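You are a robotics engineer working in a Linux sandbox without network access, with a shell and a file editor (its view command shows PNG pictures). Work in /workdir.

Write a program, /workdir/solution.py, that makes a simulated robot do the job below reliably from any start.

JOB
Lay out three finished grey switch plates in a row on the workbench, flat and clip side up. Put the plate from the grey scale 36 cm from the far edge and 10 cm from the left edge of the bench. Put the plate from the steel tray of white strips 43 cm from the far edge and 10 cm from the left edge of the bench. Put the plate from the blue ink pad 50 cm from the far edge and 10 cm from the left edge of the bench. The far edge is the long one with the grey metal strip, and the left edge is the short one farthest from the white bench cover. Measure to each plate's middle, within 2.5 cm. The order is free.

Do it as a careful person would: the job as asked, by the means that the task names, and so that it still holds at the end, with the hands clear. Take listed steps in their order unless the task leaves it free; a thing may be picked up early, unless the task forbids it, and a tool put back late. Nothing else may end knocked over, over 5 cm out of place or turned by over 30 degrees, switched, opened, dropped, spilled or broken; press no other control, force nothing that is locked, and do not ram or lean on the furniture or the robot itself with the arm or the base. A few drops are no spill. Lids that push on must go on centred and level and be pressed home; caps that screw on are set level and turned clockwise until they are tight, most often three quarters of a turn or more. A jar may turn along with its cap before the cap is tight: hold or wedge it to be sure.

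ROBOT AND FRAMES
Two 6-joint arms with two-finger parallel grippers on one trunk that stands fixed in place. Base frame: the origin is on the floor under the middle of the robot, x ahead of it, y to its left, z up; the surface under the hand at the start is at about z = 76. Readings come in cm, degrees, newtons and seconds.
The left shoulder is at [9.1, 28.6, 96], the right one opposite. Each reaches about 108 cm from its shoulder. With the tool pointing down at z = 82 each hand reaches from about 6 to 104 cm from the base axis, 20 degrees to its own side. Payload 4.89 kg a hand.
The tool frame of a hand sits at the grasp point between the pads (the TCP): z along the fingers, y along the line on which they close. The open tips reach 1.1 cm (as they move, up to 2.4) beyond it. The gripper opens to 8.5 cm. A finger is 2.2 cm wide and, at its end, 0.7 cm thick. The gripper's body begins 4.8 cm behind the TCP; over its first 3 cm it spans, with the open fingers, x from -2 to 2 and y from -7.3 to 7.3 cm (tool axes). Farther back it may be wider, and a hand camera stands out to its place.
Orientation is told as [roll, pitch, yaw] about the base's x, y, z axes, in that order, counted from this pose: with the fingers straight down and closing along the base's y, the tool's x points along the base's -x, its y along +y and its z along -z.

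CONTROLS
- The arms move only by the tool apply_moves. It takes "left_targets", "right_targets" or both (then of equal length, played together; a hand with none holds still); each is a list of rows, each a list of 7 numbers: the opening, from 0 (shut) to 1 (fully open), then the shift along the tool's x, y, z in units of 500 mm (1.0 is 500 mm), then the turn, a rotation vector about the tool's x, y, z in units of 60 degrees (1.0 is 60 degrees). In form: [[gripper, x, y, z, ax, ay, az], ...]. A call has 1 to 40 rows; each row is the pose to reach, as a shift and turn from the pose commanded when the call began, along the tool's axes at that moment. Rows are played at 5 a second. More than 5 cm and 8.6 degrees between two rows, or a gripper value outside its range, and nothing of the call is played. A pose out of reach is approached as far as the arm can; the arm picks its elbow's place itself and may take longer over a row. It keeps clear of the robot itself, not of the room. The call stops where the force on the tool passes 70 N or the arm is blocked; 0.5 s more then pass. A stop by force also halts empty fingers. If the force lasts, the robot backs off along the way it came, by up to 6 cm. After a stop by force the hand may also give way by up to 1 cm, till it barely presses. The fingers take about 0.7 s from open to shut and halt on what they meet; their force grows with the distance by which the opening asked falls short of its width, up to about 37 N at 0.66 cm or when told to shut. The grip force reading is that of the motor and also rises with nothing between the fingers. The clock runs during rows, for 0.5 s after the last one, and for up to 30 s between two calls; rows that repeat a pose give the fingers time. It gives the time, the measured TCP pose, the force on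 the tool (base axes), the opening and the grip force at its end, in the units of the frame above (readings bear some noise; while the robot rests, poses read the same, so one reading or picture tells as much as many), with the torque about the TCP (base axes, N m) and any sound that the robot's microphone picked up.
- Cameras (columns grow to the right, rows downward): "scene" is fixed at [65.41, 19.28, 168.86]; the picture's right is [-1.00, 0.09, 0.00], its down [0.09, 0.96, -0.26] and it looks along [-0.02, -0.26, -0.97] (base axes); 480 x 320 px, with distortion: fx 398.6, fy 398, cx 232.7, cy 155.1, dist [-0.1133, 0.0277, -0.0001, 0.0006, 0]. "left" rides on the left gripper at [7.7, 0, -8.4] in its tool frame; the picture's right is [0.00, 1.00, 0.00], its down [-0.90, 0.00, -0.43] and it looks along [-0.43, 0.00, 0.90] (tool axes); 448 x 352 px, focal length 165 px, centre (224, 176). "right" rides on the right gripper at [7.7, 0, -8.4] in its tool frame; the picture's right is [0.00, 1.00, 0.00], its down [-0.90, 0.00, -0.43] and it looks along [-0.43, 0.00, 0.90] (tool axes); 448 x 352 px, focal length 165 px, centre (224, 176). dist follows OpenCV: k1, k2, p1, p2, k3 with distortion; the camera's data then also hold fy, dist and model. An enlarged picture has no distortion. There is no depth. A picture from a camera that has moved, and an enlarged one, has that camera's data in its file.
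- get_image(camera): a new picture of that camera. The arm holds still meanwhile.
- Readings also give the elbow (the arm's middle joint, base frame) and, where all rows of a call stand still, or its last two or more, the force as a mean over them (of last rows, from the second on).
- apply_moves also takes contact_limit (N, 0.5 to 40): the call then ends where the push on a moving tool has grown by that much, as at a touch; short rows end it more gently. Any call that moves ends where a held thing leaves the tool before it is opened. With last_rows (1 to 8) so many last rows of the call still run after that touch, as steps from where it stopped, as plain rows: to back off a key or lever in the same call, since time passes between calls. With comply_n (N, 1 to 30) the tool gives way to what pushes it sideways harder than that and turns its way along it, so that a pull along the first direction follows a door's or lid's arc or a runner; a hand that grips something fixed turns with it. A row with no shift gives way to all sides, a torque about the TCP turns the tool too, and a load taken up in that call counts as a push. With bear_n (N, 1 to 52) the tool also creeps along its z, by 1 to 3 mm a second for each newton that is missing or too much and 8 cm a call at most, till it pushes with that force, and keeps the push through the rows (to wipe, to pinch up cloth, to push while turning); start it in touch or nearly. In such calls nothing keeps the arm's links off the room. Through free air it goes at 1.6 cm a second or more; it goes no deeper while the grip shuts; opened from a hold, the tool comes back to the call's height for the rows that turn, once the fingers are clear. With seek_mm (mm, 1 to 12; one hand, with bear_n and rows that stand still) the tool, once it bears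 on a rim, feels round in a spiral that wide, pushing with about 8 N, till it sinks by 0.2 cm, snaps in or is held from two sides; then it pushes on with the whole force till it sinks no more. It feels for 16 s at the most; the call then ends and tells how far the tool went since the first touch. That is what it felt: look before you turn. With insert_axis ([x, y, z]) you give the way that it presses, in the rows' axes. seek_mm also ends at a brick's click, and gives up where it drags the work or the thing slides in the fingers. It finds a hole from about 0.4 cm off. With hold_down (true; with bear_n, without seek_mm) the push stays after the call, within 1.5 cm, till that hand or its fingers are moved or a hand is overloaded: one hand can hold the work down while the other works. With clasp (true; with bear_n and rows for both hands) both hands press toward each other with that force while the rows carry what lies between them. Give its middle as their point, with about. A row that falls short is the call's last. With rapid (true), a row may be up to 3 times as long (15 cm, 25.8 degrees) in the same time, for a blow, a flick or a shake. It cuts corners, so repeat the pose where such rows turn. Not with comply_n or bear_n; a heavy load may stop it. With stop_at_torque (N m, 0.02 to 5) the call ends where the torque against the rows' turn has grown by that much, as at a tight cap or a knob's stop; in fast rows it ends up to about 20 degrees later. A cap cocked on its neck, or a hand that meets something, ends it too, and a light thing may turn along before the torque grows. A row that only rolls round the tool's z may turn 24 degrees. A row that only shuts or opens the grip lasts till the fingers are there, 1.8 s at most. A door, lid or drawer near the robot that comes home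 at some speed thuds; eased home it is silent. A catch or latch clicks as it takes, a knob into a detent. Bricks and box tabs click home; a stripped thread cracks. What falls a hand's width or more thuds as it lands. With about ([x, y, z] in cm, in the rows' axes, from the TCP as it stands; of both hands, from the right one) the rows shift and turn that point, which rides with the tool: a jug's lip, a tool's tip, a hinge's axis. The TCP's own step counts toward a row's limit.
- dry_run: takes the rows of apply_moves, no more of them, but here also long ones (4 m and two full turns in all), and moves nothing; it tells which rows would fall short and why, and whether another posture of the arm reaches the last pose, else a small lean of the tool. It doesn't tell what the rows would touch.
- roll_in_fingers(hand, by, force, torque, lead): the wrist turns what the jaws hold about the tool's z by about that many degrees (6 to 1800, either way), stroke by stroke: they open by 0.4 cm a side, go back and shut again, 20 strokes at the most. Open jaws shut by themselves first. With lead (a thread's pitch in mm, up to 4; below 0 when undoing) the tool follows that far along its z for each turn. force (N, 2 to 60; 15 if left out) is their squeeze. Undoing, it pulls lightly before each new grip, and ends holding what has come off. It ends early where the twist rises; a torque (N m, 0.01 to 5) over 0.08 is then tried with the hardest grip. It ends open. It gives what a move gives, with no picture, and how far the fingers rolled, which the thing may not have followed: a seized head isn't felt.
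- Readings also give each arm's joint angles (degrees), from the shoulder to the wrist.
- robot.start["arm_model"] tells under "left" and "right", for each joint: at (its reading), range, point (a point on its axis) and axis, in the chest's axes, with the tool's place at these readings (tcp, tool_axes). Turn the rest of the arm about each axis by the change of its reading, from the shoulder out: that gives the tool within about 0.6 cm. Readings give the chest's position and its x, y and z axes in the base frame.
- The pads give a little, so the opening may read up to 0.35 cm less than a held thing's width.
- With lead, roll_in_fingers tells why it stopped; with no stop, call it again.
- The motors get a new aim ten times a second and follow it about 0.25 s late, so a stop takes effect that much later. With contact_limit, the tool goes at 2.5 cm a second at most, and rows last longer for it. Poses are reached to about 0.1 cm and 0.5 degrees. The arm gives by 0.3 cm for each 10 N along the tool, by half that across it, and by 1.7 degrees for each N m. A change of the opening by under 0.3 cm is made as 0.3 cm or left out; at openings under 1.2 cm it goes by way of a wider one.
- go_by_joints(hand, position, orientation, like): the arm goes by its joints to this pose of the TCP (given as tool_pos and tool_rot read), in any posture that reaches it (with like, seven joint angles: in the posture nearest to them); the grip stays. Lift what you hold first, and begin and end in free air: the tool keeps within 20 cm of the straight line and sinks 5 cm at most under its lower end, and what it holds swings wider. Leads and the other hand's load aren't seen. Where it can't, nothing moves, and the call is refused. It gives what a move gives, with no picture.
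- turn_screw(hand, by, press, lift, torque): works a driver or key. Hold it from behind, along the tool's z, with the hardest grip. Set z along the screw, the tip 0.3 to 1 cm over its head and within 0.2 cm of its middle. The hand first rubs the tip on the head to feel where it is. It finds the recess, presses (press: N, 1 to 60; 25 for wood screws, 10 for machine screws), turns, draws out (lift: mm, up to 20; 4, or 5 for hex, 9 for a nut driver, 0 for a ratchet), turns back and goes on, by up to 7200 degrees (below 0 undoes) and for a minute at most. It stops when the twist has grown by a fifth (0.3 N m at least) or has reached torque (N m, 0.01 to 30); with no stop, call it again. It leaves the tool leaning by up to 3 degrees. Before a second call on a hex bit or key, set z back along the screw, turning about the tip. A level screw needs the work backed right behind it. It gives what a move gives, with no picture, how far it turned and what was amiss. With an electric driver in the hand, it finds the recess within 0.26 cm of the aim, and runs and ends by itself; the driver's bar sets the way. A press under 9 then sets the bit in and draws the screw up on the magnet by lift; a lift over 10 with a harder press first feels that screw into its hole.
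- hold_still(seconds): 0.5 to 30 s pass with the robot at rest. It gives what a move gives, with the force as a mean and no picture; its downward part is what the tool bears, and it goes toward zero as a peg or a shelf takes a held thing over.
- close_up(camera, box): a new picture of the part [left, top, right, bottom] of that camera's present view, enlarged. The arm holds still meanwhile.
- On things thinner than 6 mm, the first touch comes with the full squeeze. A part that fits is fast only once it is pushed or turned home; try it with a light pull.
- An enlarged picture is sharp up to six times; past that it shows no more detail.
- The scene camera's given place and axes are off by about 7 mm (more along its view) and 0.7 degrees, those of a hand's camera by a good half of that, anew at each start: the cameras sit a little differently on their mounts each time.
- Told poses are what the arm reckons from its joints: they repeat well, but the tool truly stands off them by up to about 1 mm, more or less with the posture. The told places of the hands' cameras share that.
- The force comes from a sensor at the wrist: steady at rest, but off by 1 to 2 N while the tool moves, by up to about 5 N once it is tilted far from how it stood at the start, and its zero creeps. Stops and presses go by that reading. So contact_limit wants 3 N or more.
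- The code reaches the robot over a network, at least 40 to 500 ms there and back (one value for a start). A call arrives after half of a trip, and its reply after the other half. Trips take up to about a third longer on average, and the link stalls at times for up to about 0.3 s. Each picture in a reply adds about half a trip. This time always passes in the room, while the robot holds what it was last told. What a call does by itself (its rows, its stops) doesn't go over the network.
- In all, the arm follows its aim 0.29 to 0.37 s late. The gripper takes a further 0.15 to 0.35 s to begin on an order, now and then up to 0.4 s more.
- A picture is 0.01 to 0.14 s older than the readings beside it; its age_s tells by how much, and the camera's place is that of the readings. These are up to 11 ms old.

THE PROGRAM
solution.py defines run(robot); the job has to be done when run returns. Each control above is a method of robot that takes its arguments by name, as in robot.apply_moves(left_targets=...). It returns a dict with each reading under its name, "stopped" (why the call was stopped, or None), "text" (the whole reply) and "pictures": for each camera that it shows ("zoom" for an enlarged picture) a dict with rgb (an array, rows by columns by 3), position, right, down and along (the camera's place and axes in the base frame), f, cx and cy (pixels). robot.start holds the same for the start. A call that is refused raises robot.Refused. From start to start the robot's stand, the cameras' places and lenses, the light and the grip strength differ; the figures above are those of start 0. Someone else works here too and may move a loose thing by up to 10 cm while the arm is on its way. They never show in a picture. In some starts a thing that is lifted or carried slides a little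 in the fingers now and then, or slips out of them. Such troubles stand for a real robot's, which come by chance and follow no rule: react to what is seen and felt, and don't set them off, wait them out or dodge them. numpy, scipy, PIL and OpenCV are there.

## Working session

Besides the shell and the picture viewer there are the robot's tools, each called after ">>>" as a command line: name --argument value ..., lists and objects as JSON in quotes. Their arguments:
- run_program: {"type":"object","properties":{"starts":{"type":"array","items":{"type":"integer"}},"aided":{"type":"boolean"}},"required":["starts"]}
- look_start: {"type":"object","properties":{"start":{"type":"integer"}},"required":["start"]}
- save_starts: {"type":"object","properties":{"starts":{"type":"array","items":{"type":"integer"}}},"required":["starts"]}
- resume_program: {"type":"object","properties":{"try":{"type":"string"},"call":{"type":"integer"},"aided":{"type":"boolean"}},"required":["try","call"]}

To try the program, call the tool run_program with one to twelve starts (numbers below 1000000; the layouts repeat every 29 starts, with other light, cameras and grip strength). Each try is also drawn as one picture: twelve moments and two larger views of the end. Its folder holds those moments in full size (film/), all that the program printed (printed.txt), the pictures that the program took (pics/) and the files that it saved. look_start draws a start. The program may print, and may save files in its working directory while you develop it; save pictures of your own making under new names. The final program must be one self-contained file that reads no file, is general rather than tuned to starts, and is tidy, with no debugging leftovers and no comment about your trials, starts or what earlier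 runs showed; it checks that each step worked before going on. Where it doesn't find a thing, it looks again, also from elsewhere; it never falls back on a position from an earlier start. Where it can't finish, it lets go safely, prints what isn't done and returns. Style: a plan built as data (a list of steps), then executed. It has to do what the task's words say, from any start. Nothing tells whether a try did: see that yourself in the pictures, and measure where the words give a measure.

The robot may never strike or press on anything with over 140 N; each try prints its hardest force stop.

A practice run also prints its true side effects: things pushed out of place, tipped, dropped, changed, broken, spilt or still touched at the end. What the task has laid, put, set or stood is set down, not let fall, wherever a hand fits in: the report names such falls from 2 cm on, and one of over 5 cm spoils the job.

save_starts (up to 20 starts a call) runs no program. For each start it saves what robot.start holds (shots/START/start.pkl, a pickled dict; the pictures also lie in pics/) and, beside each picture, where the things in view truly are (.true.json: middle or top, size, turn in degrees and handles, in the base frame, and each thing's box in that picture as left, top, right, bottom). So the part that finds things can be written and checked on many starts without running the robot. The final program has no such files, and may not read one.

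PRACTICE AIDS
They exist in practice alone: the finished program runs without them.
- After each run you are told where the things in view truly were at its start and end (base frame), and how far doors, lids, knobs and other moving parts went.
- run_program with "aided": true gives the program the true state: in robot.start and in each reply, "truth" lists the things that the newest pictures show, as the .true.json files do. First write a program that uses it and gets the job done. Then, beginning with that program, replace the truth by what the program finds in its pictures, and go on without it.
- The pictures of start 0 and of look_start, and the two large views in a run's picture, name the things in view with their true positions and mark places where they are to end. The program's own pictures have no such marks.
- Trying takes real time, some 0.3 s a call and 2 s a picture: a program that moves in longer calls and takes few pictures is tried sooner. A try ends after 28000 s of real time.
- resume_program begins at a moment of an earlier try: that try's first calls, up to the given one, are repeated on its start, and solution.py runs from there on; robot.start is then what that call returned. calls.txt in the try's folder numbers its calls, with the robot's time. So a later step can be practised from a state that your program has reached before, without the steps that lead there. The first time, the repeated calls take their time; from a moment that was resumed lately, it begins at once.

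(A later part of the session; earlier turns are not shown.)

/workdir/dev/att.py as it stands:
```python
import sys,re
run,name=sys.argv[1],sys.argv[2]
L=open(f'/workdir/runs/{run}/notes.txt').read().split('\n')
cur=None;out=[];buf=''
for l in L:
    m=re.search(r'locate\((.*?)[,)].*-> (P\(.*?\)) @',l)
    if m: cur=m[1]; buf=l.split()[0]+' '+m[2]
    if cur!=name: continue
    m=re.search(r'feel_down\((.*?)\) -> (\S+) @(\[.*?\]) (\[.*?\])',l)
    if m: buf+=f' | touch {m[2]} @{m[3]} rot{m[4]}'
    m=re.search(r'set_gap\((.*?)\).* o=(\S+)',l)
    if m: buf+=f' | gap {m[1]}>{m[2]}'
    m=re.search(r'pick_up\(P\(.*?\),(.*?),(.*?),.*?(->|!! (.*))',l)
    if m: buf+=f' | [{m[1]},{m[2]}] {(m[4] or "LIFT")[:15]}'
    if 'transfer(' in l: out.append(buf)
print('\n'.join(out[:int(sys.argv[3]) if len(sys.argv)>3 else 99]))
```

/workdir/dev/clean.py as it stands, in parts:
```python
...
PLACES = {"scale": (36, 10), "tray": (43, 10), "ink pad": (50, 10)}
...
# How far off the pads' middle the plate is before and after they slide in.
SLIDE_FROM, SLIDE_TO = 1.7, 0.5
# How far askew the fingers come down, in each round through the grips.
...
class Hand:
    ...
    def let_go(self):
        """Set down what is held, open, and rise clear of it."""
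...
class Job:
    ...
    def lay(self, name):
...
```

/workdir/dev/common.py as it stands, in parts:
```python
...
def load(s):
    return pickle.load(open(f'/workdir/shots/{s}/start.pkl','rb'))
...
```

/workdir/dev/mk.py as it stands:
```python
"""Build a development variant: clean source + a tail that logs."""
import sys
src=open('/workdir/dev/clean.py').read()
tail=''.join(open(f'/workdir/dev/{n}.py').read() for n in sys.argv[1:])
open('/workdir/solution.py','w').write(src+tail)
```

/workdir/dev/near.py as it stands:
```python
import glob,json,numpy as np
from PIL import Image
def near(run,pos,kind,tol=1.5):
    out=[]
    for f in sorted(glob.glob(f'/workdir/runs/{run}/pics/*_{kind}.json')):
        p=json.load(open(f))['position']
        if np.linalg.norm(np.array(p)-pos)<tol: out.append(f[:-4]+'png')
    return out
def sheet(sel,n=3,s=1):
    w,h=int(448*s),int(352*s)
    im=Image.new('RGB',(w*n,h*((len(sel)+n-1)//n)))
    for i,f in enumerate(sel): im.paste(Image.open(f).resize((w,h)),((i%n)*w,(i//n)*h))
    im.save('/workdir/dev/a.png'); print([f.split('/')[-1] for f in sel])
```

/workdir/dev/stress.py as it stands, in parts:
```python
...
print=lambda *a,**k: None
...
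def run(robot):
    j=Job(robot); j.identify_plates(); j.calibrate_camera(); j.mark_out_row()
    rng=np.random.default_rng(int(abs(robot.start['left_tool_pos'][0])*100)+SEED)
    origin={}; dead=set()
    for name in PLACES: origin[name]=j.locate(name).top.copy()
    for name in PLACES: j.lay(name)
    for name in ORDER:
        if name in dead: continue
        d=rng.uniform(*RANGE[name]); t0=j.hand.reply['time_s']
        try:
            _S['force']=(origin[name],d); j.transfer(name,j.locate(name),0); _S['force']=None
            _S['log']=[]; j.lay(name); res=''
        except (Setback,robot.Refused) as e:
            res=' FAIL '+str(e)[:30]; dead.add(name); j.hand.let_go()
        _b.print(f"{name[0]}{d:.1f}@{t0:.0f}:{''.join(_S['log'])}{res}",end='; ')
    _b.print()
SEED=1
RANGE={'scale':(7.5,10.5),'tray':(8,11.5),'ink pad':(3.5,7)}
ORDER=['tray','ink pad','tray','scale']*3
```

```bash
cd /workdir && python3 dev/att.py 024_start39 scale | sed -n 3,11p | cut -c1-200; python3 dev/att.py 024_start39 tray | awk '$1+0>1180' | head -14 | cut -c1-200; python3 - <<'EOF'
import sys; sys.path.insert(0,'/workdir/dev')
import glob,json,numpy as np
from near import sheet
fs=sorted(glob.glob('/workdir/runs/024_start39/pics/*.json'),key=lambda f:int(f.split('/')[-1].split('_')[0]))
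A=[];B=[]
for i,f in enumerate(fs[:-1]):
    p=json.load(open(f))['position']
    if f.endswith('left.json') and p[2]<96:
        if abs(p[0]-45.3)<1.5 and abs(p[1]-3)<2: A.append(fs[i+1][:-4]+'png')
        if abs(p[0]-76.3)<1.7 and abs(p[1]-7.5)<2.5: B.append(fs[i+1][:-4]+'png')
print(len(A),len(B))
sheet(B[:3]+A[-24:-22]+A[-1:],3,0.8)
EOF
```

```text
351.9 P([75.64, 7.52, 76.55],56,clip) | touch 77.70 @[75.61, 7.48, 79.72] rot[0.2, -0.2, -34.0] | [3.70,0] something is un | gap 5.55>5.6
362.9 P([75.66, 7.52, 76.56],56,clip) | touch 77.70 @[77.05, 6.59, 79.72] rot[0.2, -0.2, -34.0] | [3.70,1] something is un | gap 5.55>5.6
374.1 P([75.68, 7.53, 76.54],56,clip) | touch 77.72 @[74.29, 8.46, 79.74] rot[-0.3, 0.0, -34.0] | [3.70,-1] something is un | gap 5.55>5.6
385.6 P([75.65, 7.52, 76.51],56,clip) | touch 77.69 @[75.7, 7.52, 80.13] rot[-0.1, 0.1, 55.9] | [1.70,0] something is un | gap 3.78>3.81
401.0 P([75.65, 7.51, 76.54],56,clip) | touch 77.70 @[76.63, 8.9, 80.14] rot[0.0, 0.0, 55.9] | [1.70,1] something is un | gap 3.78>3.81
416.5 P([75.68, 7.51, 76.51],56,clip) | touch 77.47 @[74.73, 6.11, 79.91] rot[-0.3, 0.1, 55.9] | [1.70,-1] something is un | gap 3.78>3.81
432.1 P([75.69, 7.48, 76.54],56,clip) | touch 77.73 @[75.72, 7.48, 79.75] rot[-0.2, -0.2, -19.1] | [3.70,0] something is un | gap 5.55>5.6
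443.5 P([75.68, 7.51, 76.54],56,clip) | touch 77.73 @[77.3, 6.96, 79.75] rot[-0.1, 0.0, -19.0] | [3.70,1] something is un | gap 5.55>5.6
455.1 P([75.67, 7.52, 76.54],56,clip) | touch 75.90 @[74.08, 8.08, 77.92] rot[0.1, -0.2, -19.5] | gap 2.80>3.88 | [3.70,-1] LIFT | touch 75.99 @[68.03, 9.86, 78.29] rot[-0.2, 0.0, 0.3] | gap 5.55>5.53
1186.2 P([61.88, 9.72, 76.55],89,clip) | touch 75.92 @[61.85, 9.8, 77.94] rot[0.1, -0.1, -1.1] | gap 2.80>3.71 | [3.70,0] LIFT | gap 5.55>5.6
1216.0 P([44.73, 2.97, 76.94],90,back) | touch 77.32 @[43.91, 2.92, 79.62] rot[-0.2, -30.2, 0.3] | gap 2.80>2.8 | [3.70,0] the fingers mis | gap 4.20>4.2
1232.5 P([44.83, 2.86, 76.89],90,back) | touch 78.34 @[46.57, 2.87, 80.36] rot[-0.1, -0.2, 0.3] | [3.70,1] something is un | gap 5.55>5.6
1243.6 P([44.84, 2.86, 76.91],90,back) | touch 77.50 @[43.19, 2.85, 79.52] rot[0.0, 0.3, 0.3] | [3.70,-1] something is un | gap 5.55>5.6
1256.3 P([44.84, 2.85, 76.9],90,back) | touch 77.52 @[44.87, 2.84, 79.96] rot[-0.1, 0.3, -89.9] | [1.70,0] something is un | gap 3.78>3.81
1272.1 P([44.84, 2.85, 76.87],90,back) | touch 77.52 @[44.87, 1.06, 79.96] rot[0.1, 0.0, -89.6] | [1.70,1] something is un | gap 3.78>3.81
1287.7 P([44.85, 2.86, 76.92],90,back) | touch 77.52 @[44.87, 4.56, 79.97] rot[0.1, -0.4, -89.9] | [1.70,-1] something is un | gap 3.78>3.81
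1304.3 P([44.85, 2.87, 76.92],90,back) | touch 78.31 @[44.84, 2.85, 80.33] rot[0.0, -0.2, 15.1] | [3.70,0] something is un | gap 5.55>5.6
1315.6 P([44.85, 2.86, 76.91],90,back) | touch 78.32 @[46.45, 3.29, 80.34] rot[-0.1, 0.2, 15.0] | [3.70,1] something is un | gap 5.55>5.6
1326.5 P([44.85, 2.87, 76.91],90,back) | touch 77.52 @[43.2, 2.38, 79.54] rot[0.0, 0.2, 15.2] | [3.70,-1] something is un | gap 5.55>5.6
1339.0 P([44.86, 2.87, 76.92],90,back) | touch 78.29 @[44.9, 2.86, 80.73] rot[0.1, 0.2, -74.7] | [1.70,0] something is un | gap 3.78>3.81
1353.2 P([44.86, 2.86, 76.89],90,back) | touch 77.53 @[45.27, 1.23, 79.97] rot[-0.1, 0.0, -75.3] | [1.70,1] something is un | gap 3.78>3.81
1368.2 P([44.86, 2.85, 76.91],90,back) | touch 78.31 @[44.43, 4.54, 80.75] rot[0.1, -0.2, -74.8] | [1.70,-1] something is un | gap 3.78>3.81
1382.4 P([44.86, 2.86, 76.9],90,back) | touch 78.33 @[44.93, 2.8, 80.35] rot[0.0, -0.2, -14.6] | [3.70,0] something is un | gap 5.55>5.6
30 12
['317_zoom.png', '327_zoom.png', '338_zoom.png', '969_zoom.png', '982_zoom.png', '1214_zoom.png']
```

View /workdir/dev/a.png

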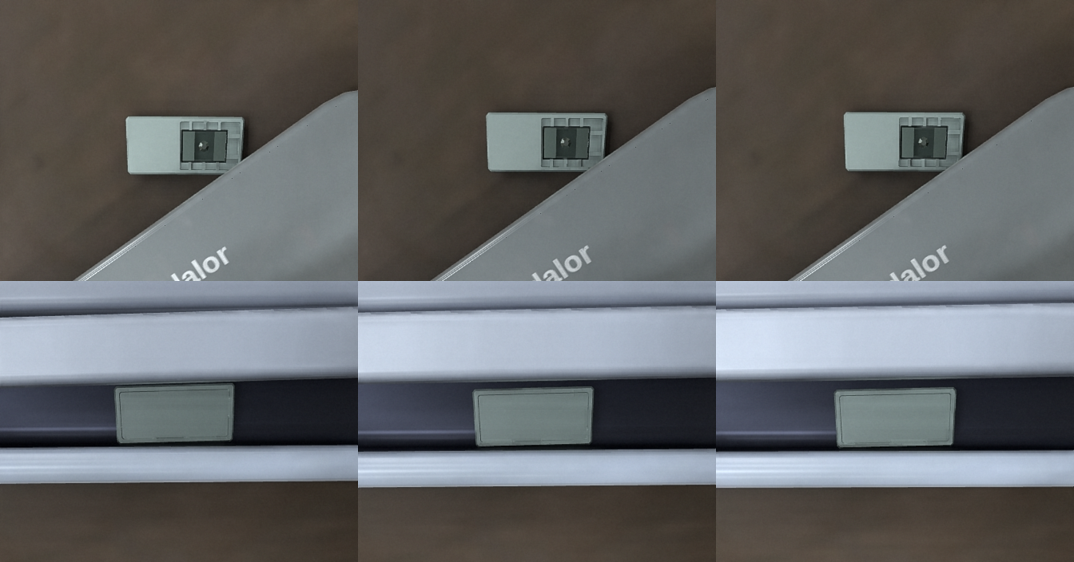

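```bash
cd /workdir && sed -i 's/^SLIDE_FROM, SLIDE_TO = 1.7, 0.5/SLIDE_FROM, SLIDE_TO = 2.2, 0.5/' dev/clean.py && python3 - <<'EOF'
s=open('dev/stress.py').read()
s=s.replace("    for name in PLACES: j.lay(name)\n","")
s=s.replace("dead.add(name); j.hand.let_go()","dead.add(name)")
s=s.replace("ORDER=['tray','ink pad','tray','scale']*3","ORDER=['scale']*4+['tray']*4+['ink pad']*4")
s=s.replace("'scale':(7.5,10.5),'tray':(8,11.5)","'scale':(8.3,10.8),'tray':(9,12)").replace("(3.5,7)","(4,7.3)")
s=s.replace("SEED=1","SEED=2\nATTEMPTS=20")
open('dev/stress.py','w').write(s)
EOF
python3 dev/mk.py stress trace
```

```text
(no output)
```

>>> run_program --starts '[42,43,44,45,46,47]'

```text
start 42: the program ran to its end; ended at 977 s after 758 calls; force stops 0; side effects: none; picture: runs/025_start42/film.png
truly, at the start (base frame, cm): assembled switch plate middle [86.2, 5.0, 78.0], turned 90.0 degrees; workbench top [75.0, -78.0, 76.0], turned 90.0 degrees; assembled switch plate middle [64.6, -8.0, 77.6], turned 90.0 degrees; assembled switch plate middle [36.0, 0.0, 77.8], turned 90.0 degrees; ink pad middle [61.0, -8.0, 76.8], turned 90.0 degrees; white plastic strip middle [43.8, -2.2, 77.0], turned 180.0 degrees; white plastic strip middle [41.4, -2.5, 77.0], turned 180.0 degrees; white plastic strip middle [39.0, -2.2, 77.0], turned 180.0 degrees; white plastic strip middle [36.6, -2.5, 77.0], turned 180.0 degrees; fitted contact clip middle [36.0, 0.6, 77.9], turned 90.0 degrees; white plastic strip middle [34.2, -2.2, 77.0], turned 180.0 degrees; steel tray middle [36.0, 0.0, 77.2], turned 180.0 degrees; white plastic strip middle [31.8, -2.5, 77.0], turned 180.0 degrees; white plastic strip middle [29.4, -2.2, 77.0], turned 180.0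 degrees; red plastic bag middle [82.9, -32.2, 77.4]
truly, at the end (base frame, cm): assembled switch plate middle [68.9, 9.7, 76.2], turned 89.0 degrees; workbench top [75.0, -78.0, 76.0], turned 90.0 degrees; assembled switch plate middle [54.9, 9.9, 76.2], turned 89.0 degrees; assembled switch plate middle [61.8, 9.8, 76.2], turned 89.0 degrees; fitted contact clip middle [61.8, 10.4, 76.3], turned 89.0 degrees; fitted contact clip middle [68.9, 10.4, 76.3], turned 89.0 degrees; fitted contact clip middle [54.9, 10.5, 76.3], turned 89.0 degrees; ink pad middle [61.0, -8.0, 76.8], turned 90.0 degrees; white plastic strip middle [43.4, -2.2, 77.0], turned -178.0 degrees; white plastic strip middle [41.4, -2.5, 77.0], turned 180.0 degrees; digital scale middle [88.4, 5.0, 76.9], turned 89.0 degrees; white plastic strip middle [39.0, -2.2, 77.0], turned 180.0 degrees; steel tray middle [36.0, 0.0, 77.2], turned 180.0 degrees; white plastic strip middle [36.6, -2.5, 77.0], turned 180.0 degrees; metal scoop middle [35.0, -50.0, 78.1], turned 90.0 degrees; white plastic strip middle [34.2, -2.2, 77.0], turned 180.0 degrees
truly, parts that move: digital scale tare button slides from 0 (shut) to 2 (open) mm: -0 at the start, -0 to -0 on the way, -0 at the end
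s9.4@60:b+e+c+; s10.5@164:c-c-c-c-c-c+; s8.4@297:c+; s9.8@345:c+; t12.0@395:c+; t10.2@445:e-e-e+e+c+; t10.6@596:b+e+c+; t9.9@703:c+c+; i6.0@775:c+; i6.6@824:c+; i6.4@875:c+; i7.0@926:c+; 
cal [-0.3, 0.13, -0.0] goals ([68.95, 9.74, 76.0],[61.95, 9.8, 76.0],[54.95, 9.86, 76.0]) 89.5

start 43: the program ran to its end; ended at 1039 s after 811 calls; force stops 0; side effects: none; picture: runs/025_start43/film.png
truly, at the start (base frame, cm): assembled switch plate middle [91.2, 5.0, 78.0], turned 90.0 degrees; workbench top [80.0, -78.0, 76.0], turned 90.0 degrees; assembled switch plate middle [69.6, -8.0, 77.6], turned 90.0 degrees; assembled switch plate middle [41.0, 0.0, 77.8], turned 90.0 degrees; white plastic strip middle [48.8, -2.2, 77.0], turned 180.0 degrees; white plastic strip middle [46.4, -2.5, 77.0], turned 180.0 degrees; white plastic strip middle [44.0, -2.2, 77.0], turned 180.0 degrees; white plastic strip middle [41.6, -2.5, 77.0], turned 180.0 degrees; ink pad middle [66.0, -8.0, 76.8], turned 90.0 degrees; white plastic strip middle [39.2, -2.2, 77.0], turned 180.0 degrees; fitted contact clip middle [41.0, 0.6, 77.9], turned 90.0 degrees; white plastic strip middle [36.8, -2.5, 77.0], turned 180.0 degrees; steel tray middle [41.0, 0.0, 77.2], turned 180.0 degrees; white plastic strip middle [34.4, -2.2, 77.0], turned 180.0 degrees; metal scoop middle [40.0, -50.0, 78.1], turned 90.0 degrees
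truly, at the end (base frame, cm): assembled switch plate middle [73.7, 9.9, 76.2], turned 90.0 degrees; assembled switch plate middle [59.7, 10.1, 76.2], turned 89.0 degrees; assembled switch plate middle [66.6, 10.1, 76.2], turned 89.0 degrees; fitted contact clip middle [66.6, 10.7, 76.3], turned 89.0 degrees; fitted contact clip middle [73.7, 10.6, 76.3], turned 90.0 degrees; fitted contact clip middle [59.7, 10.7, 76.3], turned 89.0 degrees; ink pad middle [67.3, -8.4, 76.8], turned 85.0 degrees; white plastic strip middle [47.1, -2.4, 77.0], turned -178.0 degrees; white plastic strip middle [45.2, -2.6, 77.0], turned -179.0 degrees; digital scale middle [93.0, 5.0, 76.9], turned 90.0 degrees; white plastic strip middle [42.9, -2.3, 77.0], turned 180.0 degrees; metal scoop middle [40.0, -50.0, 78.1], turned 90.0 degrees; steel tray middle [39.9, -0.1, 77.2], turned 180.0 degrees; white plastic strip middle [40.6, -2.6, 77.0], turned 180.0 degrees; white plastic strip middle [38.1, -2.3, 77.0], turned 180.0 degrees; hand brush middle [37.5, -75.4, 79.9], turned 90.0 degrees
truly, parts that move: digital scale tare button slides from 0 (shut) to 2 (open) mm: -0 at the start, -0 to -0 on the way, -0 at the end
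s8.8@57:c+; s9.3@106:c+; s9.2@154:b+c+; s9.1@228:c+; t9.7@275:e-e-e+e+b+e+c+; t11.3@467:b+c+; t10.7@544:e-e-e+e+c+; t9.4@686:e-e-e+c+; i4.1@799:c+; i7.3@848:c+; i6.8@896:c-c-c-c+; i6.0@988:c+; 
cal [-0.58, -0.18, 0.29] goals ([73.79, 9.97, 76.0],[66.79, 10.08, 76.0],[59.8, 10.18, 76.0]) 89.125

start 44: the program ran to its end; ended at 946 s after 653 calls; force stops 0; side effects: none; picture: runs/025_start44/film.png
truly, at the start (base frame, cm): assembled switch plate middle [91.2, 10.0, 78.0], turned 90.0 degrees; workbench top [80.0, -73.0, 76.0], turned 90.0 degrees; assembled switch plate middle [69.6, -3.0, 77.6], turned 90.0 degrees; assembled switch plate middle [41.0, 5.0, 77.8], turned 90.0 degrees; fitted contact clip middle [69.6, -2.4, 77.7], turned 90.0 degrees; ink pad middle [66.0, -3.0, 76.8], turned 90.0 degrees; white plastic strip middle [48.8, 2.8, 77.0], turned 180.0 degrees; white plastic strip middle [46.4, 2.5, 77.0], turned 180.0 degrees; white plastic strip middle [44.0, 2.8, 77.0], turned 180.0 degrees; white plastic strip middle [41.6, 2.5, 77.0], turned 180.0 degrees; fitted contact clip middle [41.0, 5.6, 77.9], turned 90.0 degrees; white plastic strip middle [39.2, 2.8, 77.0], turned 180.0 degrees; red plastic bag middle [87.9, -27.2, 77.4]; steel tray middle [41.0, 5.0, 77.2], turned 180.0 degrees; white plastic strip middle [36.8, 2.5, 77.0], turned 180.0 degrees; white plastic strip middle [34.4, 2.8, 77.0], turned 180.0 degrees
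truly, at the end (base frame, cm): assembled switch plate middle [73.7, 14.7, 76.2], turned 89.0 degrees; assembled switch plate middle [59.6, 14.9, 76.2], turned 89.0 degrees; assembled switch plate middle [66.7, 14.8, 76.2], turned 90.0 degrees; fitted contact clip middle [66.7, 15.4, 76.3], turned 90.0 degrees; fitted contact clip middle [73.7, 15.4, 76.3], turned 89.0 degrees; fitted contact clip middle [59.7, 15.5, 76.3], turned 89.0 degrees; ink pad middle [66.4, -2.3, 76.8], turned 85.0 degrees; white plastic strip middle [47.9, 2.8, 77.0], turned -179.0 degrees; white plastic strip middle [45.7, 2.5, 77.0], turned 180.0 degrees; digital scale middle [93.0, 10.0, 76.9], turned 90.0 degrees; white plastic strip middle [43.2, 2.8, 77.0], turned 180.0 degrees; metal scoop middle [40.0, -45.0, 78.1], turned 90.0 degrees; steel tray middle [40.2, 5.0, 77.2], turned 180.0 degrees; white plastic strip middle [40.9, 2.5, 77.0], turned 180.0 degrees; hand brush middle [37.5, -70.4, 79.9], turned 90.0 degrees; white plastic strip middle [38.4, 2.8, 77.0], turned 180.0 degrees
truly, parts that move: digital scale tare button slides from 0 (shut) to 2 (open) mm: -0 at the start, -0 to -0 on the way, -0 at the end
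s10.3@73:c+; s8.8@128:c+; s8.6@182:c+; s10.3@237:c+; t9.5@292:c+; t11.0@346:c+; t10.4@402:c+; t9.9@457:e-e-e+e+b+e+c+; i6.3@675:c-c-c-c+; i7.1@777:c+; i6.5@833:c+; i4.5@888:c+; 
cal [-0.03, 0.19, 0.22] goals ([73.65, 14.84, 76.0],[66.65, 14.9, 76.0],[59.65, 14.96, 76.0]) 89.5

start 45: the program ran to its end; ended at 750 s after 650 calls; force stops 0; side effects: none; picture: runs/025_start45/film.png
truly, at the start (base frame, cm): assembled switch plate middle [86.2, 5.0, 78.0], turned 90.0 degrees; assembled switch plate middle [64.6, -8.0, 77.6], turned 90.0 degrees; assembled switch plate middle [36.0, 0.0, 77.8], turned 90.0 degrees; fitted contact clip middle [64.6, -7.4, 77.7], turned 90.0 degrees; ink pad middle [61.0, -8.0, 76.8], turned 90.0 degrees; red plastic bag middle [82.9, -32.2, 77.4]; white plastic strip middle [43.8, -2.2, 77.0], turned 180.0 degrees; white plastic strip middle [41.4, -2.5, 77.0], turned 180.0 degrees; small parts tin middle [89.5, -29.9, 76.7], turned 148.0 degrees; white plastic strip middle [39.0, -2.2, 77.0], turned 180.0 degrees; white plastic strip middle [36.6, -2.5, 77.0], turned 180.0 degrees; pliers handle middle [91.0, -37.8, 76.6], turned to 0.0 degrees (shut 0.0, open 17.0); digital scale middle [88.0, 5.0, 76.9], turned 90.0 degrees; white plastic strip middle [34.2, -2.2, 77.0], turned 180.0 degrees; steel tray middle [36.0, 0.0, 77.2], turned 180.0 degrees; plastic sprue middle [96.8, -29.1, 76.2], turned 172.0 degrees
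truly, at the end (base frame, cm): assembled switch plate middle [69.0, 9.7, 76.2], turned 91.0 degrees; workbench top [75.0, -78.0, 76.0], turned 90.0 degrees; assembled switch plate middle [54.9, 9.7, 76.2], turned 90.0 degrees; assembled switch plate middle [62.0, 9.7, 76.2], turned 90.0 degrees; fitted contact clip middle [62.0, 10.3, 76.3], turned 90.0 degrees; fitted contact clip middle [69.0, 10.4, 76.3], turned 91.0 degrees; fitted contact clip middle [54.9, 10.3, 76.3], turned 90.0 degrees; ink pad middle [62.1, -7.2, 76.8], turned 85.0 degrees; white plastic strip middle [43.5, -2.2, 77.0], turned -180.0 degrees; white plastic strip middle [41.1, -2.5, 77.0], turned -180.0 degrees; digital scale middle [88.0, 5.0, 76.9], turned 90.0 degrees; white plastic strip middle [38.7, -2.2, 77.0], turned -180.0 degrees; steel tray middle [35.7, 0.0, 77.2], turned -180.0 degrees; metal scoop middle [35.0, -50.0, 78.1], turned 90.0 degrees; white plastic strip middle [36.3, -2.6, 77.0], turned -180.0 degrees; white plastic strip middle [33.9, -2.3, 77.0], turned -180.0 degrees
truly, parts that move: pliers handle turns from 0 (shut) to 17 (open) degrees: 0 at the start, 0 to 0 on the way, 0 at the end; digital scale tare button slides from 0 (shut) to 2 (open) mm: -0 at the start, -0 to -0 on the way, -0 at the end
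s10.5@51:c+; s10.5@97:c+; s9.4@143:c+; s9.5@189:c+; t9.0@234:c+; t11.8@279:c-c+; t10.4@342:c+; t10.3@388:e-e-e+e+c+; i6.3@526:c+; i7.3@572:c+; i7.3@618:c-c-c-c+; i5.8@703:c+; 
cal [-0.3, 0.23, 0.47] goals ([68.92, 9.65, 76.0],[61.92, 9.66, 76.0],[54.92, 9.68, 76.0]) 89.875

start 46: the program ran to its end; ended at 599 s after 554 calls; force stops 0; side effects: none; picture: runs/025_start46/film.png
truly, at the start (base frame, cm): assembled switch plate middle [91.2, 5.0, 78.0], turned 90.0 degrees; assembled switch plate middle [69.6, -8.0, 77.6], turned 90.0 degrees; assembled switch plate middle [41.0, 0.0, 77.8], turned 90.0 degrees; fitted contact clip middle [69.6, -7.4, 77.7], turned 90.0 degrees; ink pad middle [66.0, -8.0, 76.8], turned 90.0 degrees; white plastic strip middle [48.8, -2.2, 77.0], turned -180.0 degrees; red plastic bag middle [87.9, -32.1, 77.4]; white plastic strip middle [46.4, -2.5, 77.0], turned -180.0 degrees; white plastic strip middle [44.0, -2.2, 77.0], turned -180.0 degrees; white plastic strip middle [41.6, -2.5, 77.0], turned -180.0 degrees; fitted contact clip middle [41.0, 0.6, 77.9], turned 90.0 degrees; small parts tin middle [94.5, -29.8, 76.7], turned 148.0 degrees; steel tray middle [41.0, 0.0, 77.2], turned -180.0 degrees; white plastic strip middle [39.2, -2.2, 77.0], turned -180.0 degrees; digital scale middle [93.0, 5.0, 76.9], turned 90.0 degrees; white plastic strip middle [36.8, -2.5, 77.0], turned -180.0 degrees
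truly, at the end (base frame, cm): assembled switch plate middle [74.0, 9.9, 76.2], turned 90.0 degrees; assembled switch plate middle [59.9, 9.8, 76.2], turned 90.0 degrees; assembled switch plate middle [67.0, 9.8, 76.2], turned 90.0 degrees; fitted contact clip middle [67.0, 10.4, 76.3], turned 90.0 degrees; fitted contact clip middle [74.0, 10.5, 76.3], turned 90.0 degrees; fitted contact clip middle [59.9, 10.5, 76.3], turned 90.0 degrees; ink pad middle [66.1, -8.2, 76.8], turned 90.0 degrees; white plastic strip middle [48.8, -2.2, 77.0], turned -180.0 degrees; white plastic strip middle [46.4, -2.5, 77.0], turned -180.0 degrees; digital scale middle [93.0, 5.0, 76.9], turned 90.0 degrees; white plastic strip middle [44.0, -2.2, 77.0], turned -180.0 degrees; metal scoop middle [40.0, -50.0, 78.1], turned 90.0 degrees; steel tray middle [41.0, 0.0, 77.2], turned -180.0 degrees; white plastic strip middle [41.6, -2.5, 77.0], turned -180.0 degrees; white plastic strip middle [39.2, -2.2, 77.0], turned -180.0 degrees; hand brush middle [37.5, -75.4, 79.9], turned 90.0 degrees
truly, parts that move: digital scale tare button slides from 0 (shut) to 2 (open) mm: -0 at the start, -0 to -0 on the way, -0 at the end
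s10.7@45:c+; s10.4@88:c+; s8.6@128:c+c+; s10.3@190:c+; t10.9@233:b+e+c+; t9.6@323:c+; t10.4@366:; t11.5@382:c+; i4.2@424:c+; i4.8@468:c+; i6.6@512:c+; i4.7@555:c+; 
cal [0.29, -0.07, -0.27] goals ([73.88, 9.86, 76.0],[66.88, 9.84, 76.0],[59.88, 9.82, 76.0]) 90.125

start 47: the program ran to its end; ended at 1016 s after 742 calls; force stops 0; side effects: none; picture: runs/025_start47/film.png
truly, at the start (base frame, cm): assembled switch plate middle [91.2, 10.0, 78.0], turned 90.0 degrees; assembled switch plate middle [69.6, -3.0, 77.6], turned 90.0 degrees; assembled switch plate middle [41.0, 5.0, 77.8], turned 90.0 degrees; white plastic strip middle [48.8, 2.8, 77.0], turned 180.0 degrees; ink pad middle [66.0, -3.0, 76.8], turned 90.0 degrees; white plastic strip middle [46.4, 2.5, 77.0], turned 180.0 degrees; white plastic strip middle [44.0, 2.8, 77.0], turned 180.0 degrees; white plastic strip middle [41.6, 2.5, 77.0], turned 180.0 degrees; white plastic strip middle [39.2, 2.8, 77.0], turned 180.0 degrees; fitted contact clip middle [41.0, 5.6, 77.9], turned 90.0 degrees; steel tray middle [41.0, 5.0, 77.2], turned 180.0 degrees; white plastic strip middle [36.8, 2.5, 77.0], turned 180.0 degrees; white plastic strip middle [34.4, 2.8, 77.0], turned 180.0 degrees; metal scoop middle [40.0, -45.0, 78.1], turned 90.0 degrees; red plastic bag middle [87.9, -27.2, 77.4]
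truly, at the end (base frame, cm): assembled switch plate middle [73.8, 14.9, 76.2], turned 91.0 degrees; assembled switch plate middle [59.8, 14.8, 76.2], turned 91.0 degrees; assembled switch plate middle [67.0, 14.9, 76.2], turned 90.0 degrees; fitted contact clip middle [67.0, 15.5, 76.3], turned 90.0 degrees; fitted contact clip middle [73.8, 15.6, 76.3], turned 91.0 degrees; fitted contact clip middle [59.8, 15.4, 76.3], turned 91.0 degrees; ink pad middle [66.8, -3.0, 76.8], turned 86.0 degrees; white plastic strip middle [48.2, 2.8, 77.0], turned -180.0 degrees; white plastic strip middle [45.9, 2.5, 77.0], turned -180.0 degrees; digital scale middle [93.0, 10.0, 76.9], turned 90.0 degrees; white plastic strip middle [43.5, 2.8, 77.0], turned -180.0 degrees; metal scoop middle [40.0, -45.0, 78.1], turned 90.0 degrees; steel tray middle [40.5, 5.0, 77.2], turned -180.0 degrees; white plastic strip middle [41.1, 2.5, 77.0], turned -180.0 degrees; hand brush middle [37.5, -70.4, 79.9], turned 90.0 degrees; white plastic strip middle [38.7, 2.8, 77.0], turned -180.0 degrees
truly, parts that move: digital scale tare button slides from 0 (shut) to 2 (open) mm: -0 at the start, -0 to -0 on the way, -0 at the end
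s8.7@67:c+; s8.7@119:; s10.6@139:e-e-e+e+c+; s8.5@284:c+; t9.3@336:c+c+; t11.6@412:c+; t11.1@461:c+; t10.3@513:e-e-e+e+c+c+; i6.4@691:b-b-b-b+b+c-c+; i7.0@862:c+c+; i4.9@942:; i4.0@961:c+; 
cal [-0.29, 0.09, 0.23] goals ([73.95, 14.96, 76.0],[66.95, 14.89, 76.0],[59.95, 14.81, 76.0]) 90.625
```

```bash
cd /workdir && cat > dev/stress2.py <<'EOF'
SEED=3
RANGE={'scale':(7.5,8.6),'tray':(2,9.5),'ink pad':(2.5,4.5)}
ORDER=['scale']*2+['tray']*9+['ink pad']*2
EOF
python3 dev/mk.py stress stress2 trace
```

```text
(no output)
```

>>> run_program --starts '[48,49,50,51]'

```text
start 48: the program ran to its end; ended at 635 s after 543 calls; force stops 0; side effects: none; picture: runs/026_start48/film.png
truly, at the start (base frame, cm): assembled switch plate middle [86.2, 5.0, 78.0], turned 90.0 degrees; assembled switch plate middle [64.6, -8.0, 77.6], turned 90.0 degrees; assembled switch plate middle [36.0, 0.0, 77.8], turned 90.0 degrees; ink pad middle [61.0, -8.0, 76.8], turned 90.0 degrees; white plastic strip middle [43.8, -2.2, 77.0], turned 180.0 degrees; white plastic strip middle [41.4, -2.5, 77.0], turned 180.0 degrees; white plastic strip middle [39.0, -2.2, 77.0], turned 180.0 degrees; white plastic strip middle [36.6, -2.5, 77.0], turned 180.0 degrees; fitted contact clip middle [36.0, 0.6, 77.9], turned 90.0 degrees; white plastic strip middle [34.2, -2.2, 77.0], turned 180.0 degrees; steel tray middle [36.0, 0.0, 77.2], turned 180.0 degrees; white plastic strip middle [31.8, -2.5, 77.0], turned 180.0 degrees; white plastic strip middle [29.4, -2.2, 77.0], turned 180.0 degrees; red plastic bag middle [82.9, -32.2, 77.4]; metal scoop middle [35.0, -50.0, 78.1], turned 90.0 degrees
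truly, at the end (base frame, cm): assembled switch plate middle [68.8, 9.8, 76.2], turned 89.0 degrees; assembled switch plate middle [54.8, 9.6, 76.2], turned 88.0 degrees; assembled switch plate middle [61.9, 9.8, 76.2], turned 89.0 degrees; fitted contact clip middle [61.9, 10.4, 76.3], turned 89.0 degrees; fitted contact clip middle [68.8, 10.4, 76.3], turned 89.0 degrees; fitted contact clip middle [54.8, 10.2, 76.3], turned 88.0 degrees; ink pad middle [61.0, -8.0, 76.8], turned 90.0 degrees; white plastic strip middle [43.8, -2.3, 77.0], turned -180.0 degrees; white plastic strip middle [41.4, -2.6, 77.0], turned -180.0 degrees; digital scale middle [88.0, 5.0, 76.9], turned 90.0 degrees; white plastic strip middle [39.0, -2.2, 77.0], turned -180.0 degrees; steel tray middle [36.0, 0.0, 77.2], turned 180.0 degrees; white plastic strip middle [36.6, -2.5, 77.0], turned -180.0 degrees; metal scoop middle [35.0, -50.0, 78.1], turned 90.0 degrees; white plastic strip middle [34.2, -2.2, 77.0], turned 180.0 degrees; white plastic strip middle [31.8, -2.5, 77.0], turned 180.0 degrees
truly, parts that move: digital scale tare button slides from 0 (shut) to 2 (open) mm: -0 at the start, -0 to -0 on the way, -0 at the end; pliers handle turns from 0 (shut) to 17 (open) degrees: 0 at the start, 0 to 0 on the way, 0 at the end
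s8.5@50:c+; s8.5@96:c+; t6.8@138:c+; t8.3@183:c+; t8.1@229:c+; t8.6@275:c+; t7.2@320:c+; t9.3@365:c+; t5.0@411:c+; t8.4@454:c+; t7.8@501:c+; i3.0@547:c+; i2.6@591:c+; 
cal [-0.34, 0.46, 0.22] goals ([68.92, 9.75, 76.0],[61.92, 9.8, 76.0],[54.92, 9.84, 76.0]) 89.625

start 49: the program ran to its end; ended at 693 s after 574 calls; force stops 0; side effects: none; picture: runs/026_start49/film.png
truly, at the start (base frame, cm): assembled switch plate middle [91.2, 5.0, 78.0], turned 90.0 degrees; workbench top [80.0, -78.0, 76.0], turned 90.0 degrees; assembled switch plate middle [69.6, -8.0, 77.6], turned 90.0 degrees; assembled switch plate middle [41.0, 0.0, 77.8], turned 90.0 degrees; ink pad middle [66.0, -8.0, 76.8], turned 90.0 degrees; white plastic strip middle [48.8, -2.2, 77.0], turned 180.0 degrees; white plastic strip middle [46.4, -2.5, 77.0], turned 180.0 degrees; white plastic strip middle [44.0, -2.2, 77.0], turned 180.0 degrees; white plastic strip middle [41.6, -2.5, 77.0], turned 180.0 degrees; white plastic strip middle [39.2, -2.2, 77.0], turned 180.0 degrees; fitted contact clip middle [41.0, 0.6, 77.9], turned 90.0 degrees; steel tray middle [41.0, 0.0, 77.2], turned 180.0 degrees; white plastic strip middle [36.8, -2.5, 77.0], turned 180.0 degrees; white plastic strip middle [34.4, -2.2, 77.0], turned 180.0 degrees; red plastic bag middle [87.9, -32.2, 77.4]; metal scoop middle [40.0, -50.0, 78.1], turned 90.0 degrees
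truly, at the end (base frame, cm): assembled switch plate middle [73.6, 9.8, 76.2], turned 90.0 degrees; workbench top [80.0, -78.0, 76.0], turned 90.0 degrees; assembled switch plate middle [59.7, 9.8, 76.2], turned 90.0 degrees; assembled switch plate middle [66.7, 9.8, 76.2], turned 90.0 degrees; fitted contact clip middle [66.7, 10.4, 76.3], turned 90.0 degrees; fitted contact clip middle [73.7, 10.4, 76.3], turned 90.0 degrees; fitted contact clip middle [59.7, 10.5, 76.3], turned 90.0 degrees; ink pad middle [66.0, -8.5, 76.8], turned 90.0 degrees; white plastic strip middle [48.8, -2.2, 77.0], turned -180.0 degrees; white plastic strip middle [46.4, -2.5, 77.0], turned 180.0 degrees; digital scale middle [93.0, 5.0, 76.9], turned 90.0 degrees; white plastic strip middle [44.0, -2.2, 77.0], turned 180.0 degrees; metal scoop middle [40.0, -50.0, 78.1], turned 90.0 degrees; steel tray middle [41.0, 0.0, 77.2], turned 180.0 degrees; white plastic strip middle [41.6, -2.5, 77.0], turned -180.0 degrees; white plastic strip middle [39.2, -2.2, 77.0], turned 180.0 degrees
truly, parts that move: digital scale tare button slides from 0 (shut) to 2 (open) mm: -0 at the start, -0 to -0 on the way, -0 at the end
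s8.6@53:c+; s8.1@101:c+; t5.3@147:c+; t7.2@194:c+; t3.8@242:c+; t4.7@289:c+; t7.7@336:c+; t7.9@384:c+; t8.0@431:b+c+; t3.8@505:c+; t5.1@553:c+; i3.9@600:c+; i4.4@645:c+; 
cal [0.04, 0.06, 0.22] goals ([73.76, 9.83, 76.0],[66.76, 9.85, 76.0],[59.76, 9.86, 76.0]) 89.875

start 50: the program ran to its end; ended at 754 s after 561 calls; force stops 0; side effects: none; picture: runs/026_start50/film.png
truly, at the start (base frame, cm): assembled switch plate middle [91.2, 10.0, 78.0], turned 90.0 degrees; workbench top [80.0, -73.0, 76.0], turned 90.0 degrees; assembled switch plate middle [69.6, -3.0, 77.6], turned 90.0 degrees; assembled switch plate middle [41.0, 5.0, 77.8], turned 90.0 degrees; ink pad middle [66.0, -3.0, 76.8], turned 90.0 degrees; white plastic strip middle [48.8, 2.8, 77.0], turned 180.0 degrees; white plastic strip middle [46.4, 2.5, 77.0], turned 180.0 degrees; white plastic strip middle [44.0, 2.8, 77.0], turned 180.0 degrees; white plastic strip middle [41.6, 2.5, 77.0], turned 180.0 degrees; white plastic strip middle [39.2, 2.8, 77.0], turned 180.0 degrees; fitted contact clip middle [41.0, 5.6, 77.9], turned 90.0 degrees; steel tray middle [41.0, 5.0, 77.2], turned 180.0 degrees; white plastic strip middle [36.8, 2.5, 77.0], turned 180.0 degrees; red plastic bag middle [87.9, -27.2, 77.4]; metal scoop middle [40.0, -45.0, 78.1], turned 90.0 degrees; white plastic strip middle [34.4, 2.8, 77.0], turned 180.0 degrees
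truly, at the end (base frame, cm): assembled switch plate middle [74.0, 14.9, 76.2], turned 89.0 degrees; workbench top [80.0, -73.0, 76.0], turned 90.0 degrees; assembled switch plate middle [60.1, 15.2, 76.2], turned 89.0 degrees; assembled switch plate middle [67.0, 15.0, 76.2], turned 90.0 degrees; fitted contact clip middle [67.0, 15.6, 76.3], turned 90.0 degrees; fitted contact clip middle [74.1, 15.5, 76.3], turned 89.0 degrees; fitted contact clip middle [60.1, 15.8, 76.3], turned 89.0 degrees; ink pad middle [66.1, -3.1, 76.8], turned 90.0 degrees; white plastic strip middle [48.8, 2.8, 77.0], turned 180.0 degrees; white plastic strip middle [46.4, 2.5, 77.0], turned -180.0 degrees; digital scale middle [93.0, 10.0, 76.9], turned 90.0 degrees; white plastic strip middle [44.0, 2.8, 77.0], turned 180.0 degrees; metal scoop middle [40.0, -45.0, 78.1], turned 90.0 degrees; steel tray middle [41.0, 5.0, 77.2], turned 180.0 degrees; white plastic strip middle [41.6, 2.5, 77.0], turned 180.0 degrees; hand brush middle [37.5, -70.4, 79.9], turned 90.0 degrees
truly, parts that move: digital scale tare button slides from 0 (shut) to 2 (open) mm: -0 at the start, -0 to -0 on the way, -0 at the end
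s8.5@66:c+; s7.8@118:c+; t4.3@169:c+; t6.4@220:c+; t6.4@272:c+; t8.1@324:c+; t6.2@375:c+; t8.2@427:c+; t9.3@479:c+; t4.9@530:c+; t5.7@581:c+; i3.1@633:c+; i2.6@684:c-c+; 
cal [0.05, -0.26, -0.57] goals ([74.08, 14.85, 76.0],[67.08, 14.89, 76.0],[60.08, 14.94, 76.0]) 89.625

start 51: the program ran to its end; ended at 774 s after 549 calls; force stops 0; side effects: none; picture: runs/026_start51/film.png
truly, at the start (base frame, cm): assembled switch plate middle [86.2, 5.0, 78.0], turned 90.0 degrees; workbench top [75.0, -78.0, 76.0], turned 90.0 degrees; assembled switch plate middle [64.6, -8.0, 77.6], turned 90.0 degrees; assembled switch plate middle [36.0, 0.0, 77.8], turned 90.0 degrees; red plastic bag middle [82.9, -32.2, 77.4]; fitted contact clip middle [64.6, -7.4, 77.7], turned 90.0 degrees; ink pad middle [61.0, -8.0, 76.8], turned 90.0 degrees; small parts tin middle [89.5, -29.9, 76.7], turned 148.0 degrees; pliers handle middle [91.0, -37.8, 76.6], turned to 0.0 degrees (shut 0.0, open 17.0); white plastic strip middle [43.8, -2.2, 77.0], turned 180.0 degrees; plastic sprue middle [95.2, -27.3, 76.2], turned 157.0 degrees; white plastic strip middle [41.4, -2.5, 77.0], turned 180.0 degrees; flat-nose pliers middle [88.8, -42.4, 76.6], turned 91.0 degrees; plastic sprue middle [96.8, -29.1, 76.2], turned 172.0 degrees; plastic sprue middle [96.6, -32.0, 76.2], turned -177.0 degrees; white plastic strip middle [39.0, -2.2, 77.0], turned 180.0 degrees
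truly, at the end (base frame, cm): assembled switch plate middle [68.9, 10.1, 76.2], turned 90.0 degrees; assembled switch plate middle [54.8, 10.0, 76.2], turned 88.0 degrees; assembled switch plate middle [61.8, 10.1, 76.2], turned 90.0 degrees; fitted contact clip middle [61.8, 10.7, 76.3], turned 90.0 degrees; fitted contact clip middle [68.9, 10.7, 76.3], turned 90.0 degrees; fitted contact clip middle [54.9, 10.6, 76.3], turned 88.0 degrees; ink pad middle [61.1, -8.3, 76.8], turned 90.0 degrees; white plastic strip middle [43.8, -2.2, 77.0], turned -180.0 degrees; white plastic strip middle [41.4, -2.5, 77.0], turned 180.0 degrees; digital scale middle [88.0, 5.0, 76.9], turned 90.0 degrees; white plastic strip middle [39.0, -2.2, 77.0], turned 180.0 degrees; steel tray middle [36.0, 0.0, 77.2], turned 180.0 degrees; white plastic strip middle [36.6, -2.5, 77.0], turned 180.0 degrees; metal scoop middle [35.0, -50.0, 78.1], turned 90.0 degrees; white plastic strip middle [34.2, -2.2, 77.0], turned 180.0 degrees; white plastic strip middle [31.8, -2.5, 77.0], turned 180.0 degrees
truly, parts that move: pliers handle turns from 0 (shut) to 17 (open) degrees: 0 at the start, 0 to 0 on the way, 0 at the end; digital scale tare button slides from 0 (shut) to 2 (open) mm: -0 at the start, -0 to -0 on the way, -0 at the end
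s7.8@72:c+; s8.1@126:c+; t9.2@179:c+; t5.9@234:c+; t8.6@288:c+; t4.4@341:c+; t8.0@395:c+; t3.7@448:c+; t2.1@502:c+; t8.6@556:c+; t9.0@610:c+; i4.3@664:c+; i4.5@718:c+; 
cal [-0.34, -0.14, 0.49] goals ([68.88, 10.06, 76.0],[61.88, 10.07, 76.0],[54.88, 10.09, 76.0]) 89.875
```

```bash
cd /workdir && python3 dev/mk.py && cmp dev/clean.py solution.py; awk 'length>100{print FILENAME": "FNR": "length}' solution.py; sed -n 1,60p solution.py; sed -n '/def park/,/^# ---.* the job/p' solution.py; sed -n '/# Handling/,/# Steps of the plan/p' solution.py; python3 - <<'EOF'
import ast,re
s=open('/workdir/solution.py').read(); t=ast.parse(s)
names=[n.name for n in ast.walk(t) if isinstance(n,(ast.FunctionDef,ast.ClassDef))]+[x.id for n in t.body if isinstance(n,ast.Assign) for g in n.targets for x in ast.walk(g) if isinstance(x,ast.Name)]
print('unused:',[n for n in names if len(re.findall(r'\b'+n+r'\b',s))<2])
EOF
```

```text
"""Lay the three switch plates in a row on the workbench, flat and clip side up.

The scene camera tells the plates apart by what they lie on. The left hand's camera, once it is
calibrated on a plate, measures the bench's edges and each plate. The left hand carries the plates
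one by one, low over the bench, sets them down by feel and looks at the result.

Lengths are in cm and angles in degrees, in the robot's base frame unless noted.
"""
from contextlib import suppress
from dataclasses import dataclass, replace

import cv2
import numpy as np
from scipy import ndimage
from scipy.spatial.transform import Rotation

# Where each plate is to lie: its distance from the bench's far edge and from its left edge.
PLACES = {"scale": (36, 10), "tray": (43, 10), "ink pad": (50, 10)}

UP = np.array([0.0, 0.0, 1.0])
BENCH_Z = 76.0
LENGTH, WIDTH, THICKNESS = 3.7, 1.7, 0.5
# A plate's clip side as nested rectangles: from, to (along the plate), half width, brightness.
CLIP_SIDE = [
    (-0.16, 1.76, 0.71, 0.85),
    (-0.11, 1.37, 0.49, 0.33),
    (-0.06, 0.32, 0.44, 0.78),
    (0.95, 1.33, 0.44, 0.72),
    (0.54, 0.73, 0.10, 1.00),
]
# How far a plate may be from a sighting by the hand's camera, and from a rough place.
FINE, ROUGH = 1.3, 4.0

# The area in front of the robot that is searched, and the spots of it that the hand looks at.
AREA_CENTRE, AREA_RADIUS = np.array([68.0, 0.0, BENCH_Z + 2]), 45
AREA_SPOTS = [(-23, 10), (0, 10), (23, 10), (23, -12), (0, -12), (-23, -12)]
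PARKED = {"left": (55, 45, 105), "right": (45, -50, 105)}

# Where the looked-at point is in the tool's frame: under the camera, under the fingers, far off.
TOP_VIEW, SLANT_VIEW, FAR_VIEW = np.array([(7.7, 0, 6), (0, 0, 6), (5, 0, 22)])
# Leaning the fingers away from the robot lengthens its reach.
LEANS = (0, -8, -16, -24, -32, -40)
# Yaw and lean of the views that calibrate the hand's camera.
CALIBRATION_VIEWS = ((0, 0), (-50, 0), (0, 25), (50, 0), (0, -20))
# Grips in the order tried: what the fingers span, and from which side they slide in, if any.
GRIPS = ((LENGTH, 0), (LENGTH, 1), (LENGTH, -1), (WIDTH, 0), (WIDTH, 1), (WIDTH, -1))
# How far off the pads' middle the plate is before and after they slide in.
SLIDE_FROM, SLIDE_TO = 2.2, 0.5
# How far askew the fingers come down, in each round through the grips.
TWISTS = (0, 15, -15)
# Leans at pick-up and at set-down that turn a plate on by one side.
ROLLS = {"back": (-30, 55), "edge": (-15, 35)}

FULL_GAP, SQUEEZE = 8.5, 0.9
LOOSE = 1.5     # the gap of open fingers, as a multiple of what they span
CARRY_Z = BENCH_Z + 3.6     # of the underside of a carried plate
ATTEMPTS = 24


class Setback(Exception):
    def park(self):
        self.move(np.array(PARKED[self.side], float), attitude())

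    def view(self, point, stand_off, yaws=(0.0,)):
        """Bring a point before the camera, as upright as the reach allows; False if it can't."""
        point = at_height(point, max(point[2], BENCH_Z + THICKNESS))
        for axes in (attitude(yaw, lean) for yaw in yaws for lean in LEANS):
            if self.reaches(point - axes @ stand_off, axes):
                self.move(point - axes @ stand_off, axes)
                return True
        return False

    def feel_towards(self, position, axes):
        """Move slowly to a pose, or to a light touch on the way."""
        self.reply = self.robot.apply_moves(**self.rows_to(position, axes, 0.25), contact_limit=3)

    def feel_down(self, surface):
        """Sink to a light touch and give the height of the fingertips there. A touch well above
        the expected surface counts only if it repeats."""
        axes, was_holding = self.axes, self.holding
        depth = tip_depth(axes, self.opening)
        target = at_height(self.position, BENCH_Z + depth - 1.0)
        for _ in range(3):
            before = self.position[2]
            self.feel_towards(target, axes)
            if (self.position[2] - depth < surface + 0.4 or before - self.position[2] < 0.15
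                    or self.holding != was_holding):
                break
        return self.position[2] - depth

    def let_go(self):
        """Set down what is held, open, and rise clear of it."""
        if self.holding:
            self.feel_down(BENCH_Z)
        self.set_gap(LOOSE * np.clip(self.opening, WIDTH, LENGTH))
        self.move(self.position + 4 * UP)
        self.gap = LOOSE * LENGTH


# ---------------------------------------------------------------- the job
    # Handling

    def pick_up(self, plate, span, side, twist, leans):
        """Grip a plate just over what it lies on and lift it. Gives the hand's yaw and lean and
        the plate's middle in the tool's frame."""
        hand, yaw = self.hand, fold(plate.heading - 90 * (span == LENGTH) + twist)
        for lean in leans:
            axes = attitude(yaw, lean)
            pads = np.array([side * SLIDE_FROM - lean / 90, 0, tip_length(span)])
            above = at_height(plate.top - axes @ pads, plate.top[2] + 5)
            if hand.reaches(above, axes):
                break
        else:
            raise Setback("the plate is out of reach")
        hand.gap = LOOSE * span
        hand.move(above, axes)
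        surface = max(plate.top[2] - plate.height, BENCH_Z)
        touch = hand.feel_down(surface)
        if touch > surface + plate.height + 0.4:
            raise Setback("something is under the fingers")
        lengthening = tip_depth(axes, span) - tip_depth(axes, hand.opening)
        hand.move(at_height(above, hand.position[2] + lengthening + 0.08), axes)
        inward = -side * direction(yaw)
        if side:
            hand.feel_towards(hand.position + (SLIDE_FROM - SLIDE_TO) * inward, axes)
        hand.set_gap(span - SQUEEZE)
        if not -0.4 < hand.opening - span < 0.2:
            raise Setback("the fingers missed the plate")
        middle = hand.axes.T @ (plate.top - plate.height / 2 * UP - hand.position) * [1, 0, 1]
        if side:
            # Draw it clear of any rim that it reaches under; the bench has room for more.
            hand.move(hand.position - (1.2 if touch < BENCH_Z + 0.3 else 0.55) * inward, axes)
        hand.move(hand.position + max(CARRY_Z - min(surface, touch), 1.5) * UP, axes, step=1.5)
        return yaw, lean, middle

    def carry(self, middle, target, axes):
        """Bring the held plate's middle over a target, at the height that it has."""
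        if self.hand.holding:
            self.hand.move(at_height(target - axes @ middle, self.hand.position[2]), axes, step=2.5)
        if not self.hand.holding:
            raise Setback("the plate slipped")

    def turning_place(self, name):
        """The free goal nearest to the robot, where the hand can lean over the most."""
        others = [plate.top for key, plate in self.plates.items() if key != name]
        free = [goal for goal in self.goals.values() if all(apart(goal, top) > 5 for top in others)]
        return min(free, key=np.linalg.norm, default=self.goals[name])

    def transfer(self, name, plate, misses):
        """Move a plate to its goal or, if its clip side is not up, turn it on by one side.
        After a miss the plate is gripped in another way. True if it was lifted."""
        grips = [(span, side, twist) for twist in TWISTS for span, side in GRIPS
                 if plate.side != "edge" or span == LENGTH]
        target, leans, roll, lifted = self.goals[name], LEANS, 0, False
        if plate.side != "clip":
            target = self.turning_place(name)
            if not misses:
                first, last = ROLLS[plate.side]
                leans, roll = (first,), last - first
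        try:
            span, side, twist = grips[misses % len(grips)]
            yaw, lean, middle = self.pick_up(plate, span, side, twist, leans)
            lifted = True
            yaw += fold(self.goal_heading - plate.heading - twist)
            self.carry(middle, target, attitude(yaw, lean + roll))
            self.plates[name] = Plate(target + THICKNESS * UP, self.goal_heading)
        except Setback as setback:
            print(f"Trying again with the plate from the {name}: {setback}")
            if lifted:
                self.plates[name] = Plate(at_height(self.hand.position, BENCH_Z + 1.3), doubt=ROUGH)
        self.hand.let_go()
        return lifted

    # Steps of the plan
unused: ['run']
```

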